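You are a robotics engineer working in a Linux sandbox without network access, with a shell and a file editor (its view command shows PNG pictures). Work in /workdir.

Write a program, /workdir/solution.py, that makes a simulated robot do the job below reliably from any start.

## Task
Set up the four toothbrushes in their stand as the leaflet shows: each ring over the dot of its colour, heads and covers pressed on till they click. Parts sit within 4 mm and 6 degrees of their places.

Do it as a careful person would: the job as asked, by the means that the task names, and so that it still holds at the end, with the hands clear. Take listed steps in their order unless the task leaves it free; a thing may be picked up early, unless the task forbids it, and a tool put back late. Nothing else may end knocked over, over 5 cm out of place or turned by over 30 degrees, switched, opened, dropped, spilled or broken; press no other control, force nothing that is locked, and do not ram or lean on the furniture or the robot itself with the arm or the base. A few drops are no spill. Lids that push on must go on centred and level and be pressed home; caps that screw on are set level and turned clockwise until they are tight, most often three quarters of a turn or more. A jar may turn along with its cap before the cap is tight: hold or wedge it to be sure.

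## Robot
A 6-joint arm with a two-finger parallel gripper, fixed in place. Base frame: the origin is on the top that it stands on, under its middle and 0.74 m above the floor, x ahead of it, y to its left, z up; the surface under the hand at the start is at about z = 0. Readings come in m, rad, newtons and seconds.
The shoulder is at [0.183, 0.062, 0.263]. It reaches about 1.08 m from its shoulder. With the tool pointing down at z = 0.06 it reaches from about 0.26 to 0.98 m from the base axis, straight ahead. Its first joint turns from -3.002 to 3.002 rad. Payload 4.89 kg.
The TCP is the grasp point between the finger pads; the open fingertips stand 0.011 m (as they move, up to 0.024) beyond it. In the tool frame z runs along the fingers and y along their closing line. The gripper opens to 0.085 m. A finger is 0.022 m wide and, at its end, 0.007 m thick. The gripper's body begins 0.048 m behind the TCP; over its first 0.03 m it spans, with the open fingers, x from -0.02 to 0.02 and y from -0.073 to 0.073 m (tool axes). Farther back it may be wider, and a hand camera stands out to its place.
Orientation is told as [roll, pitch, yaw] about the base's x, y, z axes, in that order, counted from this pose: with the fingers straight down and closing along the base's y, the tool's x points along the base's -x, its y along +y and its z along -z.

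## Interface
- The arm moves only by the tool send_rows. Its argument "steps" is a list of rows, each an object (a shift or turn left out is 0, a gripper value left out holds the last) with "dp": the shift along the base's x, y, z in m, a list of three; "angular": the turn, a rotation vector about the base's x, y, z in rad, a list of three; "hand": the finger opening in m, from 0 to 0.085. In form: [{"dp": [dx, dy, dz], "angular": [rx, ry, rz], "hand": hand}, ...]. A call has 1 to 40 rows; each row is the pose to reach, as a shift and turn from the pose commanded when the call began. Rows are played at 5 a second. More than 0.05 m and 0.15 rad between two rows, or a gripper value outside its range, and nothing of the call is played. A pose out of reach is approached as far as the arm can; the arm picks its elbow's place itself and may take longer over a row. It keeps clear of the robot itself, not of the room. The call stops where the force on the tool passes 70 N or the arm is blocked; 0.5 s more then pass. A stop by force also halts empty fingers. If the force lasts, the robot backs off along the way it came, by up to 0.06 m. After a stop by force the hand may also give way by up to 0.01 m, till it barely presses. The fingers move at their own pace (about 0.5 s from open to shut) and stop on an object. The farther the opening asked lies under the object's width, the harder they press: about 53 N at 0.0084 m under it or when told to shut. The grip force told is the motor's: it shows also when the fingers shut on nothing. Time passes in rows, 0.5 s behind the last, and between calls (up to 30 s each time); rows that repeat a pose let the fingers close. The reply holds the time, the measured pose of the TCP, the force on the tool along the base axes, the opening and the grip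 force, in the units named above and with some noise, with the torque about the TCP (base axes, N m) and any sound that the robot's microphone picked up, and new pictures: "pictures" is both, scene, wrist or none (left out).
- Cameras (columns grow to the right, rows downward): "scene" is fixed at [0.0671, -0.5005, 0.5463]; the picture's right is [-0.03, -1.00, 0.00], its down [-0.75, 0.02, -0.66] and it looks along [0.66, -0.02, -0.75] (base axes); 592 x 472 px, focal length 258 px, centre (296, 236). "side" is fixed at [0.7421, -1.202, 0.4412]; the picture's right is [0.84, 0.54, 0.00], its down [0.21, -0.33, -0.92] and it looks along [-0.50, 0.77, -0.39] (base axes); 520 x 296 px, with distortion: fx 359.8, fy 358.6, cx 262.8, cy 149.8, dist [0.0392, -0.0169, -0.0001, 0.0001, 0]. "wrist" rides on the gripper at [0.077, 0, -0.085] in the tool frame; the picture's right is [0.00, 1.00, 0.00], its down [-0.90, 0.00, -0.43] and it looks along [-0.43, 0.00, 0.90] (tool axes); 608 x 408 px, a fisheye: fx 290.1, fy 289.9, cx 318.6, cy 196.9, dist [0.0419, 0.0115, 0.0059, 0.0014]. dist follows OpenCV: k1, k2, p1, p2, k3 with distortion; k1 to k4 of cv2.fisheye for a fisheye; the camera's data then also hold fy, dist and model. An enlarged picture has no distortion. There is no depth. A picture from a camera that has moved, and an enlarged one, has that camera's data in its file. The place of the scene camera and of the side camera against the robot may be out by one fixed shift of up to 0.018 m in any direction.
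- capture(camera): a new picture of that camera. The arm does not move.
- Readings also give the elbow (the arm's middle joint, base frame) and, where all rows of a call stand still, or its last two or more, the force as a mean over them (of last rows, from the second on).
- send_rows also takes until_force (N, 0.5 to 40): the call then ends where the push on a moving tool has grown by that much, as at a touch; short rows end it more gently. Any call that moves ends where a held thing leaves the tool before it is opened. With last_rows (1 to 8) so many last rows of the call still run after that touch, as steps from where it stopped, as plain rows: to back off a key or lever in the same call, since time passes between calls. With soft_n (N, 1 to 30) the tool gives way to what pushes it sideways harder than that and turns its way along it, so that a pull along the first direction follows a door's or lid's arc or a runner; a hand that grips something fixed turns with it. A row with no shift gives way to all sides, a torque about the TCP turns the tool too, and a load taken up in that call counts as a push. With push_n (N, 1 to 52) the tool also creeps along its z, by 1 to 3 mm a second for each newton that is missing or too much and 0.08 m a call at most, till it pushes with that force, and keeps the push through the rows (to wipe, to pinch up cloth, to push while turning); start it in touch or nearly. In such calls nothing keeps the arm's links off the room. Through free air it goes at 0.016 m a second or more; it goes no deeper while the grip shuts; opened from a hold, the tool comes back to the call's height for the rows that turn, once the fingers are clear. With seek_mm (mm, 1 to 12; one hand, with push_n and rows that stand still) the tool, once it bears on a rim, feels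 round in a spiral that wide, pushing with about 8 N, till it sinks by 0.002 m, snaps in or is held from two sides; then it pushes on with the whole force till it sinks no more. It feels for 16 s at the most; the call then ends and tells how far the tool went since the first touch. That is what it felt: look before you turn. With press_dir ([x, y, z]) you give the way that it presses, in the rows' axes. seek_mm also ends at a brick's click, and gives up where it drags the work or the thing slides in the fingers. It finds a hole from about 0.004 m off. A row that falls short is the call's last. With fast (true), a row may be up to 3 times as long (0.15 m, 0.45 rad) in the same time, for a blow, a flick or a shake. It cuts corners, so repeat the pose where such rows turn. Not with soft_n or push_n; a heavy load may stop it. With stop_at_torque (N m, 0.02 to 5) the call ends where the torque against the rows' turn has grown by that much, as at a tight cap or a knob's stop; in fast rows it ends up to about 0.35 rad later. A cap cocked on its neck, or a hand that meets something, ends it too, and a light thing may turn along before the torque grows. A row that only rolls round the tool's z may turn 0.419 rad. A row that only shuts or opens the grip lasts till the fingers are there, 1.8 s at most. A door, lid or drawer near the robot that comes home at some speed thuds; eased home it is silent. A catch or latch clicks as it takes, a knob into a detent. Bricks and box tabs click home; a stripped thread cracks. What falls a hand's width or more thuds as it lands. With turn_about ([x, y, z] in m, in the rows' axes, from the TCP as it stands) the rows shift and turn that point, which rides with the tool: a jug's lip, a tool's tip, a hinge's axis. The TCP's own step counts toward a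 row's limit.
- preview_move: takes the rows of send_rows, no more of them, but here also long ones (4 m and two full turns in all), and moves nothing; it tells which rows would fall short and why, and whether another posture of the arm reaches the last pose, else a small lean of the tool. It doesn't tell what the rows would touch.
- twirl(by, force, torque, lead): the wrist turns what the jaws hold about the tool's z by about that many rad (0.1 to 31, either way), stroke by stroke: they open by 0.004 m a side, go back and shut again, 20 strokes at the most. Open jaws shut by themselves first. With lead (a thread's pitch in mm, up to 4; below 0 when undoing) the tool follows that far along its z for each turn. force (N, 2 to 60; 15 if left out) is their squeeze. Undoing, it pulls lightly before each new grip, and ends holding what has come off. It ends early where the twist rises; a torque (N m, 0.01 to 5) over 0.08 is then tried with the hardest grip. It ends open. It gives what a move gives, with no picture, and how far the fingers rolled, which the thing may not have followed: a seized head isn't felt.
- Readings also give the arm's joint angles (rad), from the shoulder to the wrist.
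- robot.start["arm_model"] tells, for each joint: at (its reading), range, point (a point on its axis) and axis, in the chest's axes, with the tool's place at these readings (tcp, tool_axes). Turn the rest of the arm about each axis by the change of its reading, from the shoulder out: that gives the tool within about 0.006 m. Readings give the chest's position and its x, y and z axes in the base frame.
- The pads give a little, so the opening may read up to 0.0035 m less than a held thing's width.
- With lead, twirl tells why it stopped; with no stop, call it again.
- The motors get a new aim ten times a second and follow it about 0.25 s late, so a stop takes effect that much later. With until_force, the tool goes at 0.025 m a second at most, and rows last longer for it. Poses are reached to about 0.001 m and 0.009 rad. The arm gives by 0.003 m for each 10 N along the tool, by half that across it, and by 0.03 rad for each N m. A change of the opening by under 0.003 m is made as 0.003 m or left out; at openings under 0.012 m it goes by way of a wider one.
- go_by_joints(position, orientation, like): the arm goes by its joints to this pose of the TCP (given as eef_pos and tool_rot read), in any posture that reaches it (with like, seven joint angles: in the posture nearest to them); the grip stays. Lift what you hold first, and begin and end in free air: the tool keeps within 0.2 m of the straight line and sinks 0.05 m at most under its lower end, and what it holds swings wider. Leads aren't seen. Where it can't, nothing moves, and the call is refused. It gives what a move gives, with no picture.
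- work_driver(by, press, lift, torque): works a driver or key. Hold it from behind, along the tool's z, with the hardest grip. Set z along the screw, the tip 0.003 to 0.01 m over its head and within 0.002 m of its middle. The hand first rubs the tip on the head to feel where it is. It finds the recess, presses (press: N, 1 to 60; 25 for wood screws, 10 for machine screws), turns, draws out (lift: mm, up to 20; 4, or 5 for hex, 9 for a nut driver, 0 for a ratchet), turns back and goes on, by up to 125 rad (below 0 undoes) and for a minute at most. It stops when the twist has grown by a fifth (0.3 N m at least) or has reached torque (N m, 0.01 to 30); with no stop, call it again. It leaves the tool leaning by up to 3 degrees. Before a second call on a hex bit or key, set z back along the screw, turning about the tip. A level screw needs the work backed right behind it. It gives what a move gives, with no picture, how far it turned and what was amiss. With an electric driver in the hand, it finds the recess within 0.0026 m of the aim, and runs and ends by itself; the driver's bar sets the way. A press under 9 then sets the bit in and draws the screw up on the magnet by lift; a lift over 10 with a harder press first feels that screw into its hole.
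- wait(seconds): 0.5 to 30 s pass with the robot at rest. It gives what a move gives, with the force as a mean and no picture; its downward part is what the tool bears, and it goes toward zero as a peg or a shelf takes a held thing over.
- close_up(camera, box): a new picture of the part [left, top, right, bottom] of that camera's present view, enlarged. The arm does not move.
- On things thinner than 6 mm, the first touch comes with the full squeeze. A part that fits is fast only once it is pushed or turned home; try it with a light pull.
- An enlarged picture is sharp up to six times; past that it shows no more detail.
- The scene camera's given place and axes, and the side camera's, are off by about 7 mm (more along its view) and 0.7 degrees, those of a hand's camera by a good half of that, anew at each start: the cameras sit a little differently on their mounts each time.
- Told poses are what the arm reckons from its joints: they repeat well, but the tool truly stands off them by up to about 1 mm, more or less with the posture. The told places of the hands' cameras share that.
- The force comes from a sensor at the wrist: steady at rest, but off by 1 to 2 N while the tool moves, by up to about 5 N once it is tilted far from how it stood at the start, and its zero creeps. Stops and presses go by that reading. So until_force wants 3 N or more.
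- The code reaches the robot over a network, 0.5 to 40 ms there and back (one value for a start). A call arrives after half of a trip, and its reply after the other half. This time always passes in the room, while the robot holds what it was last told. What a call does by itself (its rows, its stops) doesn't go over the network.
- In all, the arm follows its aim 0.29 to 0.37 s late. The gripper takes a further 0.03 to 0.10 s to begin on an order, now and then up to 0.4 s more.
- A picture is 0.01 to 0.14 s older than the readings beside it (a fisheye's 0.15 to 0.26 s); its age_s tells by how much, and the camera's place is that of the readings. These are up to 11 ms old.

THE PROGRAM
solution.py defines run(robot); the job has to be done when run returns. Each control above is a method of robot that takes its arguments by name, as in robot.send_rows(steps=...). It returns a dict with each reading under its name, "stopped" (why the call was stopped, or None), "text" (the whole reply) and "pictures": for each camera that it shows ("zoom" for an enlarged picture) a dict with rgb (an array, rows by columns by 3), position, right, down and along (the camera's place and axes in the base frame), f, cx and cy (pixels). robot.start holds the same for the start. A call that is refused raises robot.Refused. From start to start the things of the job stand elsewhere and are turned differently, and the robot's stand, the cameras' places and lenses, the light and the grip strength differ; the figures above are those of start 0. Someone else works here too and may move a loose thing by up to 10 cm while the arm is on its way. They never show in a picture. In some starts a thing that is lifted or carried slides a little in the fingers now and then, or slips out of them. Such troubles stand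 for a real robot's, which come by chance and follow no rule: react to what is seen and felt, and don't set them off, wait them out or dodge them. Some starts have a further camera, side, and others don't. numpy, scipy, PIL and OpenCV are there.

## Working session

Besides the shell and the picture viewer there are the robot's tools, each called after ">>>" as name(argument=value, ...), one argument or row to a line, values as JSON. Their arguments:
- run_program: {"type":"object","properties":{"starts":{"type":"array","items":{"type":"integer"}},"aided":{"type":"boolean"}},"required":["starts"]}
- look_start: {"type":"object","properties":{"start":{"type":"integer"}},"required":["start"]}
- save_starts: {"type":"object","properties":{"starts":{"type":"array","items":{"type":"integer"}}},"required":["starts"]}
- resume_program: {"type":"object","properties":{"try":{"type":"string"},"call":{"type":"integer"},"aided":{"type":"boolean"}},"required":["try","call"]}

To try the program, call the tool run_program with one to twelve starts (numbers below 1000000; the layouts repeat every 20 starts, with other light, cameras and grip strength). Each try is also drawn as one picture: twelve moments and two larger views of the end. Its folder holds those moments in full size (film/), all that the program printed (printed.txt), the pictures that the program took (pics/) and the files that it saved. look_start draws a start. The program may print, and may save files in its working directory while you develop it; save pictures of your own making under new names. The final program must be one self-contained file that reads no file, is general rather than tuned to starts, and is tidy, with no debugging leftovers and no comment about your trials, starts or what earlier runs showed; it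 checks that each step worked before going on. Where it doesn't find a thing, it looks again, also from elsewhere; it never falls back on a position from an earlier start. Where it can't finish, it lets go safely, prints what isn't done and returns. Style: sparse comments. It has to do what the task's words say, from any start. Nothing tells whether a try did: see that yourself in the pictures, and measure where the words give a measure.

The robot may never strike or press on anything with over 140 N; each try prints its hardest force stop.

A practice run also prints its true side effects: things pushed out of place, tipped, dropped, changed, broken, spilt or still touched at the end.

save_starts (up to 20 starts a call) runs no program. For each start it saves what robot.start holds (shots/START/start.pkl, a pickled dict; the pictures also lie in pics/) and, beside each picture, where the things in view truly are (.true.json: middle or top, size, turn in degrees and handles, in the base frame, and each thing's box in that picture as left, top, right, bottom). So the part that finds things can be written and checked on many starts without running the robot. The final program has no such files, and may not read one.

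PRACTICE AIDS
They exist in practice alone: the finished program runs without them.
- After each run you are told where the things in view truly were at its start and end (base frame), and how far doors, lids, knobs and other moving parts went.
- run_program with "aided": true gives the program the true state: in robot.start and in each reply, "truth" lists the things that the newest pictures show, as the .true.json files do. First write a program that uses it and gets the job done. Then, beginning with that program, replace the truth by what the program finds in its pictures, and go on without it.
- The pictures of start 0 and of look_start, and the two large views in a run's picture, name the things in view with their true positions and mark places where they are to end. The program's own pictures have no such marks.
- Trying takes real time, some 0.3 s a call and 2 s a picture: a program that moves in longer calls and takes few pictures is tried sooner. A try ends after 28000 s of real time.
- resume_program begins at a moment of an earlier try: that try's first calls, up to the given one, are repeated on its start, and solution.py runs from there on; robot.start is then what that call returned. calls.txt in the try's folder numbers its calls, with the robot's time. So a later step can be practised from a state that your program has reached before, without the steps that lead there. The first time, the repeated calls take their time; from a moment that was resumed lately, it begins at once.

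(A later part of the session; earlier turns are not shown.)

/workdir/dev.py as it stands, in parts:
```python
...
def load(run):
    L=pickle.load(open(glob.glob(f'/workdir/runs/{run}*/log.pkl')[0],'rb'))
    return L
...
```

```bash
cd /workdir; cat dbg.py x_cfg.py x_drop.py dev.py plan.py summ.py tr.sh ev.sh; ls runs
```

```text
# ---- development wrapper: records calls, pictures and fits
import pickle as _pk, time as _tm, traceback as _tb
np.set_printoptions(precision=1,suppress=True,linewidth=220)
_L=[]; _S=dict(truth=None,t=0,n=0,job=None,depth=0,cpu=_tm.process_time())
_F=open('trace.txt','w')
def _say(*a): print('%3d'%_S['n'],' '*_S['depth'],*a,file=_F); _F.flush()
def _show(p): return '%s yaw %.1f tilt %.1f'%(p.p*1000,p.yaw/DEG,p.tilt/DEG) if p else None
_K={}
def _watch(T,at=None):
    j=_S['job']
    for t in T:
        c=np.array(t['centre']); known=_K.setdefault(t['name'],[])
        if j and j.held and j.held.name in t['name'] and at is not None and np.linalg.norm(c-at)<np.linalg.norm(j.in_hand.at(j.held.shape.length/2))+0.01: continue
        if not any(np.linalg.norm(c-k)<0.004 for k in known):
            known.append(c)
            if _S['n']>0 and not (j and j.stand and c[2]>0.07 and np.linalg.norm((j.stand(HOLES)-c)[:,:2],axis=1).min()<0.005 and t['tilt']<5): _say('NEW',t['name'],c*1000,t['yaw'],t['tilt'])
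class _Robot:
    def __init__(s,r): s.Refused=r.Refused; s.r=r; s.start=r.start; _S['truth']=r.start.get('truth'); _watch(_S['truth'] or [])
    def __getattr__(s,n):
        def f(**k):
            r=getattr(s.r,n)(**k); _S['n']+=1
            if r.get('truth'): _S['truth']=r['truth']; _watch(r['truth'],np.array(r.get('eef_pos') or (_S['job'].arm.tool.p if _S['job'] else [0,0,0])))
            if n=='send_rows':
                _say('.',len(k['steps']),'rows',np.array(r['eef_pos'])*1000,'F',np.array(r['contact_force']),'w %.1f'%(r['gripper_width']*1000),r.get('heard') or '',(r['stopped'] or '')[:70])
            if n in('capture','close_up'):
                pic=list(r['pictures'].values())[0]; j=_S['job']
                _L.append(dict(pic={a:b for a,b in pic.items() if a!='rgb'},png=cv2.imencode('.jpg',pic['rgb'][...,::-1],[1,97,cv2.IMWRITE_JPEG_SAMPLING_FACTOR,cv2.IMWRITE_JPEG_SAMPLING_FACTOR_444])[1].tobytes(),n=_S['n'],truth=_S['truth'],camera=k['camera'],fits=[],mount=j.arm.mount,tool=(j.arm.tool.p,j.arm.tool.R),width=j.arm.width,held=j.held and (j.held.name,j.in_hand.p.copy(),j.in_hand.R)))
                _say('picture',len(_L)-1)
            return r
        return f
_refine=refine
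def refine(shape,pose,views,spread,*a,**k):
    out=_refine(shape,pose,views,spread,*a,**k)
    name=next(n for n,s in {**SHAPES,'stand':STAND,'tray':TRAY,'stem':STEM}.items() if s is shape)
    mid=out[0].at(shape.length/2); T=[t for t in _S['truth'] or [] if name.replace('stem','head') in t['name']]; extra=''
    if T:
        t=min(T,key=lambda t:np.linalg.norm(t['centre']-mid)); extra='| err %s yaw %.1f (tilt %s)'%((mid-t['centre'])*1000,wrap(out[0].yaw+np.pi/2-t['yaw']*DEG)/DEG,t['tilt'])
    _say('fit',name,_show(out[0]),'share %.2f'%out[1],extra)
    if _L: _L[-1]['fits'].append((name,out[0].p,out[0].R,out[1]))
    return out
_calibrate=calibrate
def calibrate(*a):
    out=_calibrate(*a); _say('mount',out[0][:3]/DEG,out[0][3:]*1000,_show(out[1])); return out
def _brief(x):
    if isinstance(x,Part): return (x.colour or '')+x.name
    if isinstance(x,Pose): return _show(x)
    if isinstance(x,View): return ''
    if isinstance(x,list): return [_brief(y) for y in x]
    if isinstance(x,float): return '%.4f'%x
    if isinstance(x,np.ndarray): return x*1000
    return x
def _trace(name):
    f=getattr(Job,name)
    def g(s,*a,**k):
        _S['job']=s; _say('>',name,*[_brief(x) for x in a if not isinstance(x,Pose)]); _S['depth']+=1
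        try:
            out=f(s,*a,**k)
            if name=='plan_grip': _say('= grip',out.p*1000,tool_angles(out.R)/DEG)
            elif out is not None: _say('=',_brief(out))
            return out
        except Trouble as e:
            _say('!',repr(e)); raise
        finally: _S['depth']-=1
    setattr(Job,name,g)
for _n,_f in [*vars(Scout).items(),*vars(Job).items()]:
    if callable(_f) and _n not in ('hull','misturns','links_clear','parking','hover','sits_right','go_up','loose_things','__init__','blocks','others','route','travel','viewpoint','look_at','overview','guesses','fence','furnish','floor','home','room','rise','member','height','fixed_views','best_spin','choose') and not _n.startswith('_'): _trace(_n)
_run=run
def run(robot):
    t=_tm.time()
    try: _run(_Robot(robot))
    except Exception: print(_tb.format_exc()[-200:]); _say(_tb.format_exc())
    finally:
        _pk.dump(_L,open('log.pkl','wb')); print('real %.0f s, cpu %.0f s, pictures %d'%(_tm.time()-t,_tm.process_time()-_S['cpu'],len(_L)))
SEED=1; ODDS=dict(handle=0.3,ring=0.3,head=0.4,cover=0.4)
# ---- development wrapper: lets parts go on the way
_rng=np.random.default_rng(SEED); _done=set(); _send=Arm.send; _put=Job.put; _plan=dict(left=None)
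def _put2(s,part,place):
    key=(part.name,place)
    if key not in _done and _rng.random()<ODDS[part.name]:
        _plan['left']='lift' if _rng.random()<0.25 else 'carry'
    _done.add(key); _plan['calls']=0
    try: return _put(s,part,place)
    finally: _plan['left']=None
def _send2(s,poses,**o):
    if _plan['left']:
        _plan['calls']+=1
        if _plan['calls']==(1 if _plan['left']=='lift' else 2):
            k=int(_rng.integers(1,max(2,len(poses)-1))); _plan['left']=None; job=_S['job']; poses=poses[:k+3]
            rows=[{'dp':(p.p-s.aim.p).tolist(),'angular':turn_of(p.R@s.aim.R.T).tolist(),'hand':s.opening if i<k else job.held.kind.width+0.006} for i,p in enumerate(poses)]
            _say('LET GO',job.held.name,'row',k,poses[k].p*1000)
            try: s.read(s.robot.send_rows(steps=rows))
            except s.robot.Refused: return _send(s,poses,**o)
            s.aim=s.tool
            raise Dropped('test drop')
    return _send(s,poses,**o)
Job.put=_put2; Arm.send=_send2
_run2=run
def run(robot):
    global _rng
    _rng=np.random.default_rng(SEED+int(robot.start['pictures']['scene']['rgb'][::7,::7].sum())); _run2(robot)
import glob,pickle
from mont import mont
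exec(''.join(open(f).read() for f in sorted(glob.glob('/workdir/src/[a-h]_*.py'))))
np.set_printoptions(precision=2,suppress=True,linewidth=200)
def overlay(view,items,crop=None,zoom=1.5,gamma=0.7):
    im=(255*(view.rgb[...,::-1]/255.)**gamma).astype(np.uint8); o=np.zeros(2)
    if crop:
        uv=np.vstack([outline(s,p,view)[1] for s,p in items]); c=(uv.min(0)+uv.max(0))/2; h=(uv.max(0)-uv.min(0)).max()/2+12
        o=c-h; zoom=crop/(2*h)
        im=cv2.warpAffine(im,np.array([[zoom,0,-o[0]*zoom],[0,zoom,-o[1]*zoom]]),(crop,crop),flags=cv2.INTER_CUBIC)
    else: im=cv2.warpAffine(im,np.array([[zoom,0,0],[0,zoom,0.]]),(int(view.size[0]*zoom),int(view.size[1]*zoom)),flags=cv2.INTER_CUBIC)
    for s,p in items:
        for uv in outline(s,p,view,[i for i in items if i[1] is not p])[1]:
            cv2.circle(im,tuple(np.round((uv-o)*zoom*16).astype(int).tolist()),16,(0,0,255),-1,cv2.LINE_AA,4)
    return im
def show(p): return '%s yaw %.1f tilt %.2f'%(p.p*1000,p.yaw/DEG,p.tilt/DEG)
MOUNT0=np.r_[np.radians([0.02,0.73,0.43]),np.array([-1.9,2.3,-3.27])/1000]
def old(run,i,w=0.085):
    l=pickle.load(open(f'/workdir/runs/{run}/log.pkl','rb'))[i]
    return View(l['pic'],MOUNT0,Pose(l['p'],l['R']),w)
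ALL={**SHAPES,'stand':STAND,'tray':TRAY,'stem':STEM}
def load(run):
    L=pickle.load(open(glob.glob(f'/workdir/runs/{run}*/log.pkl')[0],'rb'))
    return L
def view_of(l,mount=None):
    pic=dict(l['pic'],rgb=cv2.imdecode(np.frombuffer(l['png'],np.uint8),1)[...,::-1])
    if l['camera']!='wrist': return View(pic)
    return View(pic,l['mount'] if mount is None else mount,Pose(*l['tool']),l['width'])
def sheet(run,ids,cols=3,size=608,marks=True,out='/workdir/v/a.png',crop=False):
    L=load(run); ims=[]
    for i in ids:
        v=view_of(L[i]); items=[(ALL[n],Pose(p,R)) for n,p,R,q in L[i]['fits']] if marks else []
        im=overlay(v,items,size if crop and items else None,zoom=size/608); cv2.putText(im,str(i),(3,20),0,0.7,(0,255,0),2); ims.append(im)
    mont(ims,out,cols)
from dev import *
import json,sys,time
class Fake:
    def __init__(s,n): s.start=pickle.load(open(f'/workdir/shots/{n}/start.pkl','rb'))
    def preview_move(s,steps): return {'text':'ok'}
def job_of(n):
    j=Job(Fake(n)); T={}
    for cam in ('scene','wrist','side'):
        try:
            for t in json.load(open(f'/workdir/shots/{n}/pics/000_{cam}.true.json'))['things']: T[(t['name'],*t['centre'])]=t
        except FileNotFoundError: pass
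    T=list(T.values()); get=lambda k:[t for t in T if k in t['name']]
    st=get('stand')[0]; j.stand=upright(np.array(st['centre'])*(1,1,0),(st['yaw']-90)*DEG)
    j.dots={c:tint(np.array(v)) for c,v in COLOURS.items()}
    trays=[]
    for k,x in (('handle',0.038),('head',-0.038)):
        f=upright(np.mean([t['centre'] for t in get(k)],0)*(1,1,0),(get(k)[0]['yaw']-90)*DEG); trays.append(f.shifted(f.R[:,0]*x))
    j.furnish(*trays)
    for r in j.parts[-4:]:
        p=np.array(get(r.colour)[0]['centre']); r.pose,r.lost=upright([*p[:2],j.floor(p)],j.trays[0].yaw),False
    return j
if __name__=='__main__':
  for n in map(int,sys.argv[1:]) if sys.argv[1:] else range(20):
    j=job_of(n); out=[]
    for name in KINDS:
        for place,colour in enumerate(j.dots):
            free=[p for p in j.parts if p.name==name and p.place is None and p.colour in (None,colour)]
            part=min(free,key=lambda p:np.linalg.norm(p.pose.p-j.stand.p)); goal=j.home(part,place)
            try:
                g=j.plan_grip(part,goal); a=tool_angles(g.R)/DEG
                s='%s%d:%d/%d/%d r%.0f'%(name[0].upper() if name=='handle' else name[0],place,round(a[0]),round(a[1]),round(g.inverse()(Z*(part.kind.low+part.kind.high)/2)[0]*1000),min(99,j.room([part.pose@g],part,part.pose)[0]*1000))
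                j.held,j.in_hand=part,g.inverse()
                if not part.kind.faced: goal=goal.spun(j.best_turn(part,goal))
                s+=',%.0f'%min(99,j.room([goal@g],part,goal)[0]*1000)
            except Trouble as e: s='%s%d:FAIL(%s)'%(name,place,str(e)[:12])
            out.append(s); j.held=None; part.pose,part.place=j.home(part,place),place
    print(n,' '.join(out))
import sys,re,glob
for d in sorted(glob.glob('/workdir/runs/%s_start*'%sys.argv[1]),key=lambda d:int(d.split('start')[-1])):
    L=open(d+'/trace.txt').read().split('\n'); print('==',d.split('/')[-1]); cur=''; out=[]; last=''; stack=[]; per={}
    for l in L:
        t=l[4:].strip() if len(l)>4 else ''; n=l[:4].strip()
        if t.startswith('> install'): cur=t[10:]
        if t.startswith('LET GO'): out.append('%s [%s] %s'%(n,cur,t))
        if t.startswith('> '):
            stack=[t.split()[1]]
            if stack[0] in('enter','fit_on','carry','search_for','stand_up','park','twist','review','drag'): per.setdefault(cur,{}).setdefault(stack[0],0); per[cur][stack[0]]+=1
        if t.startswith('!') and t!=last: out.append('%s [%s] %s'%(n,cur,t[2:70]))
        if t.startswith('NEW') and len(sys.argv)>2: out.append('%s [%s] %s'%(n,cur,t))
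        if 'Traceback' in l or 'Error' in l: out.append(l[:150])
        m=re.match(r'= (0\.\d+)$',t)
        if m and stack==['see_held'] and float(m[1])>0.003: out.append('%s [%s] slid %s'%(n,cur,m[1]))
        if t=='= None' and stack==['see_held']: out.append('%s [%s] unseen'%(n,cur))
        last=t
    for k,v in per.items():
        odd={a:b for a,b in v.items() if b>1 or a not in('enter','fit_on','carry','twist')}
        if odd: out.append('   %s: %s'%(k,' '.join('%s×%d'%i for i in odd.items())))
    print('\n'.join(out[:40]+out[40:][-6:]))
#!/bin/sh
# tr.sh RUN START from to
awk -v a=$3 -v b=$4 '$1+0>=a && $1+0<=b' /workdir/runs/$1_start$2/trace.txt | sed -e 's/  */ /g' -e 's/stopped in row \([0-9]*\): the force.*/STOP \1/' | grep -v -e '^ *[0-9]* picture' | cut -c1-${5:-130}
#!/bin/sh
./tr.sh $1 $2 $3 $4 ${5:-140} | grep -v "> locate\|= True\|fit_slab\|fit tray\|fit stand\|> confirm\|> see_held\|> see_target\|> best_turn\|> plan_" | sed -e 's/toothbrush //' | uniq
002_start0
003_start0
004_start0
005_start0
006_start0
007_start0
008_start0
008_start1
008_start2
008_start3
008_start4
008_start5
009_start0
010_start0
011_start0
012_start0
013_start0
014_start0
015_start0
016_start0
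017_start0
018_start0
019_start0
019_start1
020_start1
020_start2
020_start3
020_start6
021_start0
021_start1
021_start2
021_start3
021_start4
021_start5
021_start6
021_start7
022_start10
022_start11
022_start12
022_start13
022_start14
022_start6
022_start8
022_start9
023_start15
023_start16
023_start17
023_start18
023_start19
024_start0
```

>>> look_start(
  start=15,
)

```text
time_s: 0.0
eef_pos: [-0.0951, -0.77, 0.2944]
tool_rot: [0.0, 0.0, 0.0]
contact_force: [0.0, 0.0, 0.0]
ft_torque: [0.0, 0.0, 0.0]
gripper_width: 0.0852
grasp_force: 0.0
joint angles: [-1.941, 0.731, 0.0, 0.948, 1.681, 1.571, -1.941]
elbow: [-0.0361, -0.267, 0.5789]
chest position: [0.0, 0.0001, 0.2629]
chest axes: [[1.0, -0.0002, 0.0], [0.0002, 1.0, 0.0], [0.0, 0.0, 1.0]]
pictures: runs/025_start15/pics/000_scene.png, runs/025_start15/pics/000_wrist.png, runs/025_start15/pics/000_side.png
```

```bash
cd /workdir; python3 summ.py 023 | cut -c1-120; nproc; free -g | head -2
```

```text
== 023_start15
47 [handle 1] LET GO handle row 20 [ 294.4 -578.3  180. ]
48 [handle 1] Dropped('test drop')
79 [handle 1] slid 0.0091
111 [handle 2] slid 0.0039
128 [handle 3] LET GO handle row 11 [ 320.4 -645.9  181.3]
129 [handle 3] Dropped('test drop')
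162 [handle 3] slid 0.0840
172 [handle 3] Trouble('the arm could not get there')
184 [handle 3] Trouble('it is not where it was')
296 [orangering 3] LET GO ring row 17 [ 386.1 -602.5  144.8]
297 [orangering 3] Dropped('test drop')
321 [orangering 3] Trouble('the fingers met something on the way down')
332 [orangering 3] Trouble('the fingers met something on the way down')
343 [orangering 3] Trouble('the fingers met something on the way down')
354 [orangering 3] Trouble('the fingers met something on the way down')
365 [orangering 3] Trouble('the fingers met something on the way down')
436 [head 2] LET GO head row 2 [ 335.2 -184.9   80.2]
437 [head 2] Dropped('test drop')
509 [cover 1] LET GO cover row 2 [ 247.9 -237.2  116.5]
510 [cover 1] Dropped('test drop')
558 [cover 2] LET GO cover row 2 [ 251.6 -179.7  119. ]
559 [cover 2] Dropped('test drop')
   handle 1: fit_on×2 carry×2 review×1 search_for×1 stand_up×1 park×1
   handle 3: fit_on×4 carry×2 review×3 search_for×2 stand_up×2 park×2
   orangering 3: fit_on×6 review×6 search_for×1
   head 2: fit_on×2 review×1 search_for×1
   cover 1: fit_on×2 review×1 search_for×1
   cover 2: fit_on×2 review×1 search_for×1
== 023_start16
29 [handle 0] LET GO handle row 2 [ 294.6 -704.9  152. ]
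30 [handle 0] Dropped('test drop')
87 [handle 2] LET GO handle row 11 [ 322.4 -630.7  180. ]
88 [handle 2] Dropped('test drop')
129 [handle 3] LET GO handle row 6 [ 312.3 -670.1  184.2]
130 [handle 3] Dropped('test drop')
155 [handle 3] Trouble('there is no way to take hold of it')
166 [handle 3] Trouble('there is no way to take hold of it')
177 [handle 3] Trouble('there is no way to take hold of it')
188 [handle 3] Trouble('there is no way to take hold of it')
199 [handle 3] Trouble('there is no way to take hold of it')
251 [greenring 2] LET GO ring row 14 [ 358.9 -591.5  143. ]
252 [greenring 2] Dropped('test drop')
348 [head 2] LET GO head row 22 [ 354.8 -468.5  244.6]
349 [head 2] Dropped('test drop')
379 [head 2] Trouble('there is no way to take hold of it')
390 [head 2] Trouble('there is no way to take hold of it')
401 [head 2] Trouble('there is no way to take hold of it')
412 [head 2] Trouble('there is no way to take hold of it')
423 [head 2] Trouble('there is no way to take hold of it')
436 [cover 0] LET GO cover row 11 [ 292.7 -357.   210.5]
437 [cover 0] Dropped('test drop')
467 [cover 0] slid 0.0120
   handle 0: fit_on×2 review×1 search_for×1
   handle 2: fit_on×2 carry×2 review×1 search_for×1
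   handle 3: fit_on×6 review×6 search_for×1 stand_up×5
   greenring 2: fit_on×2 carry×2 review×1 search_for×1
   head 2: fit_on×6 review×6 search_for×1 stand_up×5
   cover 0: fit_on×2 carry×2 review×1 search_for×1 stand_up×1 park×1
== 023_start17
157 [head 0] LET GO head row 5 [ 401.9 -480.9  196. ]
158 [head 0] Dropped('test drop')
212 [head 0] slid 0.0087
295 [head 3] LET GO head row 2 [ 356.4 -223.6  137.5]
296 [head 3] Dropped('test drop')
346 [cover 0] LET GO cover row 7 [ 375.4 -475.9  297.6]
347 [cover 0] Dropped('test drop')
   head 0: fit_on×2 carry×2 review×1 search_for×1 stand_up×1 park×2
   head 3: fit_on×2 carry×2 review×1 search_for×1
   cover 0: fit_on×2 carry×2 review×1 search_for×1 stand_up×1 park×1
== 023_start18
48 [handle 1] LET GO handle row 27 [ 303.5 -585.   177. ]
49 [handle 1] Dropped('test drop')
130 [handle 3] LET GO handle row 26 [ 386.5 -580.3  250. ]
131 [handle 3] Dropped('test drop')
159 [handle 3] Trouble('the arm could not get there')
198 [bluering 0] Trouble('it is not where it was')
220 [bluering 0] Trouble('the fingers met something on the way down')
233 [bluering 0] Trouble('the fingers met something on the way down')
246 [bluering 0] Trouble('the fingers met something on the way down')
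259 [bluering 0] Trouble('the fingers met something on the way down')
272 [bluering 0] Trouble('the fingers met something on the way down')
285 [pinkring 1] LET GO ring row 2 [ 373.2 -830.3   70.2]
286 [pinkring 1] Dropped('test drop')
319 [greenring 2] Trouble('it is not where it was')
342 [greenring 2] Trouble('the fingers met something on the way down')
355 [greenring 2] Trouble('the fingers met something on the way down')
368 [greenring 2] Trouble('the fingers met something on the way down')
381 [greenring 2] Trouble('the fingers met something on the way down')
395 [greenring 2] Trouble('the fingers did not close on it')
425 [head 1] LET GO head row 3 [ 373.7 -250.5   94.8]
426 [head 1] Dropped('test drop')
   handle 1: fit_on×2 carry×2 review×1 search_for×1 stand_up×1 park×1
   handle 3: fit_on×3 carry×2 review×2 search_for×1 stand_up×1 park×2
   bluering 0: fit_on×6 review×6 search_for×1
   pinkring 1: fit_on×2 review×1 search_for×1
   greenring 2: fit_on×6 review×6 search_for×1
   head 1: fit_on×2 review×1 search_for×1
== 023_start19
30 [handle 0] LET GO handle row 13 [ 491.9 -494.3  176.2]
31 [handle 0] Dropped('test drop')
91 [handle 3] LET GO handle row 16 [ 313.  -507.9  177.5]
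92 [handle 3] Dropped('test drop')
124 [handle 3] slid 0.0061
138 [handle 3] slid 0.0374
144 [handle 3] slid 0.0739
146 [handle 3] slid 0.0767
148 [handle 3] slid 0.0761
252 [head 1] LET GO head row 3 [ 392.5 -320.4  140.9]
253 [head 1] Dropped('test drop')
328 [head 3] LET GO head row 5 [ 350.6 -306.7  159.8]
329 [head 3] Dropped('test drop')
390 [cover 0] LET GO cover row 6 [ 410.7 -412.4  232.4]
391 [cover 0] Dropped('test drop')
433 [cover 0] Trouble('the fingers met something on the way down')
444 [cover 0] Trouble('it is not where it was')
578 [cover 3] LET GO cover row 12 [ 319.5 -392.8  250.1]
579 [cover 3] Dropped('test drop')
   handle 0: fit_on×2 review×1 search_for×1
   handle 3: fit_on×2 carry×2 review×1 search_for×1 stand_up×1 park×1 twist×3
   head 1: fit_on×2 carry×2 review×1 search_for×1
   head 3: fit_on×3 carry×2 review×1 search_for×1
   cover 0: fit_on×5 carry×2 review×3 search_for×2 stand_up×2 park×3
   cover 3: fit_on×2 carry×2 review×1 search_for×1 stand_up×1 park×1
2
               total        used        free      shared  buff/cache   available
Mem:               3           0           3           0           0           3
```

View /workdir/runs/025_start15/pics/000_scene.png

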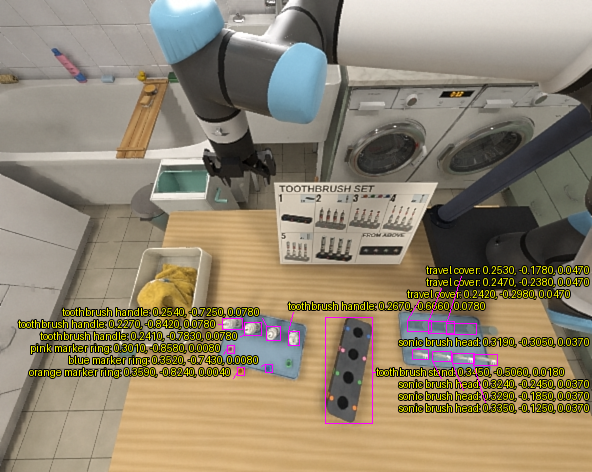

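View /workdir/runs/025_start15/pics/000_side.png

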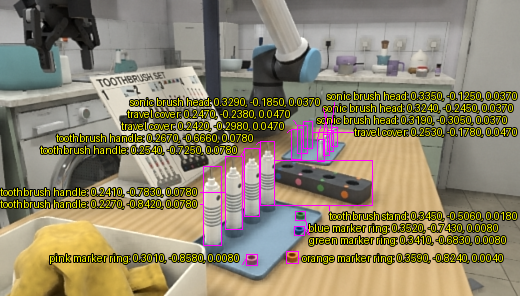

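```bash
cd /workdir; ./ev.sh 023 18 148 162; echo; ./ev.sh 023 15 155 174; grep -n "^15[6-9] \|^ *15[6-9]" runs/023_start18/calls.txt | cut -c1-300 | head; python3 - <<'E'
import pickle
s=pickle.load(open('/workdir/shots/18/start.pkl','rb')); print(s['arm_model'])
E
```

```text
148 . 20 rows [ 338.5 -649.8 162.2] F [-0.5 1.3 -0.1] w 85.0 
149 . 15 rows [ 337.8 -666.6 161.8] F [-0.3 1.2 0.2] w 85.0 
150 fit handle [ 329. -731.2 16.3] yaw 68.6 tilt 89.2 share 0.41 | err [11. 28.2 -0.6] yaw -179.4 (tilt 90)
150 fit handle [ 371.8 -622.9 17.1] yaw -114.5 tilt 89.9 share 0.65 | err [-0.2 -0.3 -0.8] yaw -2.5 (tilt 90)
150 fit handle [ 371.8 -622.9 17.1] yaw -114.4 tilt 89.9 share 0.65 | err [-0.2 -0.3 -0.8] yaw -2.4 (tilt 90)
150 > stand_up handle
150 = (<<run_path>.Pose object at 0x7eff9a9d3050>, True)
151 . 2 rows [ 337.8 -666.6 228.4] F [-0.4 0.7 -0.3] w 85.0 
152 . 13 rows [ 356.2 -672.9 238.5] F [-1.1 0.3 0.3] w 85.0 
152 > grasp handle
153 . 7 rows [ 357.6 -673.8 114.4] F [-0.7 0.1 0.1] w 37.1 
154 . 17 rows [ 357. -673.1 38.9] F [-0.3 0. 0.5] w 37.1 
155 . 3 rows [ 357. -673.1 39. ] F [-0.7 0.2 0.6] w 26.9 
155 > park True
156 . 6 rows [ 357.1 -672.7 251.1] F [-1.1 0.2 -1.6] w 26.9 
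157 . 20 rows [ 491.6 -620.1 251.5] F [ 0. 1.9 -1.4] w 26.9 
158 . 4 rows [ 491.3 -620.2 251.4] F [-0.3 2. -1.5] w 26.9 
159 . 4 rows [ 491.3 -620.2 251.4] F [-0.5 2.1 -1.5] w 26.9 
159 ! Trouble('the arm could not get there')
159 > let_go the arm could not get there
160 . 1 rows [ 491.3 -620.3 252.3] F [-0.5 2.1 -1.2] w 26.9 
160 > review
161 . 17 rows [ 376.6 -542.8 254.1] F [-0.4 0.6 -1. ] w 26.9 
162 = [ 334.7 -543.9 -0.4] yaw -81.4 tilt 0.0

155 . 14 rows [ 304. -728.5 236.8] F [ 1.1 -0.4 0.8] w 85.2 
155 > grasp handle
156 . 7 rows [ 303.8 -727.4 111.7] F [ 1.3 -1.2 1. ] w 37.7 
157 . 17 rows [ 304. -727.3 36.1] F [ 1.4 -0.7 1.1] w 37.7 
158 . 3 rows [ 304. -727.2 36.3] F [ 0.8 -1.1 1.8] w 26.9 
158 > park True
159 . 6 rows [ 304.3 -727.4 248.2] F [ 1.4 -1.1 -0.7] w 26.9 
160 . 25 rows [ 483.7 -664.9 219.8] F [3.1 0.1 1.4] w 26.9 
161 . 7 rows [ 483.2 -663.9 49.9] F [ 3.7 -0.1 1.8] w 26.9 
162 fit handle [ 464.9 -670.1 30.9] yaw -149.7 tilt 0.7 share 0.66 | err [-0.7 -0.3 0.4] yaw -159.7 (tilt 1)
162 = 0.0840
163 . 22 rows [ 480.7 -664.4 50.4] F [ 4.3 -0.4 1.6] w 26.9 
164 . 27 rows [ 479.9 -663.8 49.3] F [ 4.2 -1. 1.6] w 26.9 
164 > release
165 NEW handle [ 499. -660. 69.] 77.0 31
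165 . 3 rows [ 480. -663.7 49.3] F [ 4.5 -1.1 2.7] w 36.7 
166 NEW handle [ 498. -663. 72.] 76.0 24
166 . 5 rows [ 480.1 -663.9 125.1] F [3.9 0. 2.1] w 36.7 
167 NEW handle [ 538. -657. 14.] 89.0 90
167 . 3 rows [ 478.8 -662.6 197.7] F [ 3.8 -0.5 2.1] w 36.7 
167 > pick handle
167 = grip [ 0. 0. 110.] [180. 0. 0.]
168 . 28 rows [ 447.1 -622.2 193.7] F [ 4.2 -1.2 2.1] w 36.7 
169 . 9 rows [ 447.2 -622.2 193.6] F [ 4.1 -1.1 2. ] w 36.7 
170 . 28 rows [ 444.1 -619.6 192.7] F [ 3.9 -1.1 2.3] w 36.7 
171 . 6 rows [ 444.3 -619.4 192.5] F [ 3.9 -1.2 2.3] w 36.7 
172 . 28 rows [ 441.7 -616.3 191.9] F [ 4.5 -1.7 2.1] w 36.7 
172 ! Trouble('the arm could not get there')
172 > let_go the arm could not get there
173 . 2 rows [ 440.1 -615.3 214. ] F [ 3.4 -1.4 1.4] w 36.7 
173 > review
174 . 11 rows [ 386.9 -505. 254.9] F [ 1. -1.1 0.5] w 85.2 
156:156 404.7 s send_rows
157:157 408.8 s send_rows
158:158 409.7 s send_rows
159:159 410.5 s send_rows
{'at': [-0.93602, -0.1323, 0.0, 1.9909, 1.85912, 1.57097, -0.93585], 'range': [[-2.96706, 2.96706], [-1.65806, 1.95477], [0.0, 0.0], [0.03491, 2.86234], [-1.15192, 4.76475], [-2.96706, 2.96706], [-3.05433, 3.05433]], 'point': [[0.06, 0.0, 0.0], [0.1711, 0.0818, 0.0], [0.1711, 0.0818, 0.0], [0.0324, 0.0493, 0.4213], [0.2553, -0.2533, 0.3101], [0.3575, -0.178, 0.3101], [0.4169, -0.2586, 0.2101]], 'axis': [[0.0, 0.0, 1.0], [0.8052, 0.5931, 0.0], [0.0, 0.0, 0.0], [0.8052, 0.5931, 0.0], [-0.8052, -0.5931, 0.0], [-0.5931, 0.8052, -0.0005], [0.0002, -0.0005, -1.0]], 'slides': [False, False, False, False, False, False, False], 'tcp': [0.4169, -0.2586, 0.0681], 'tool_axes': [[-1.0, 0.0001, -0.0002], [0.0001, 1.0, -0.0005], [0.0002, -0.0005, -1.0]]}
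```

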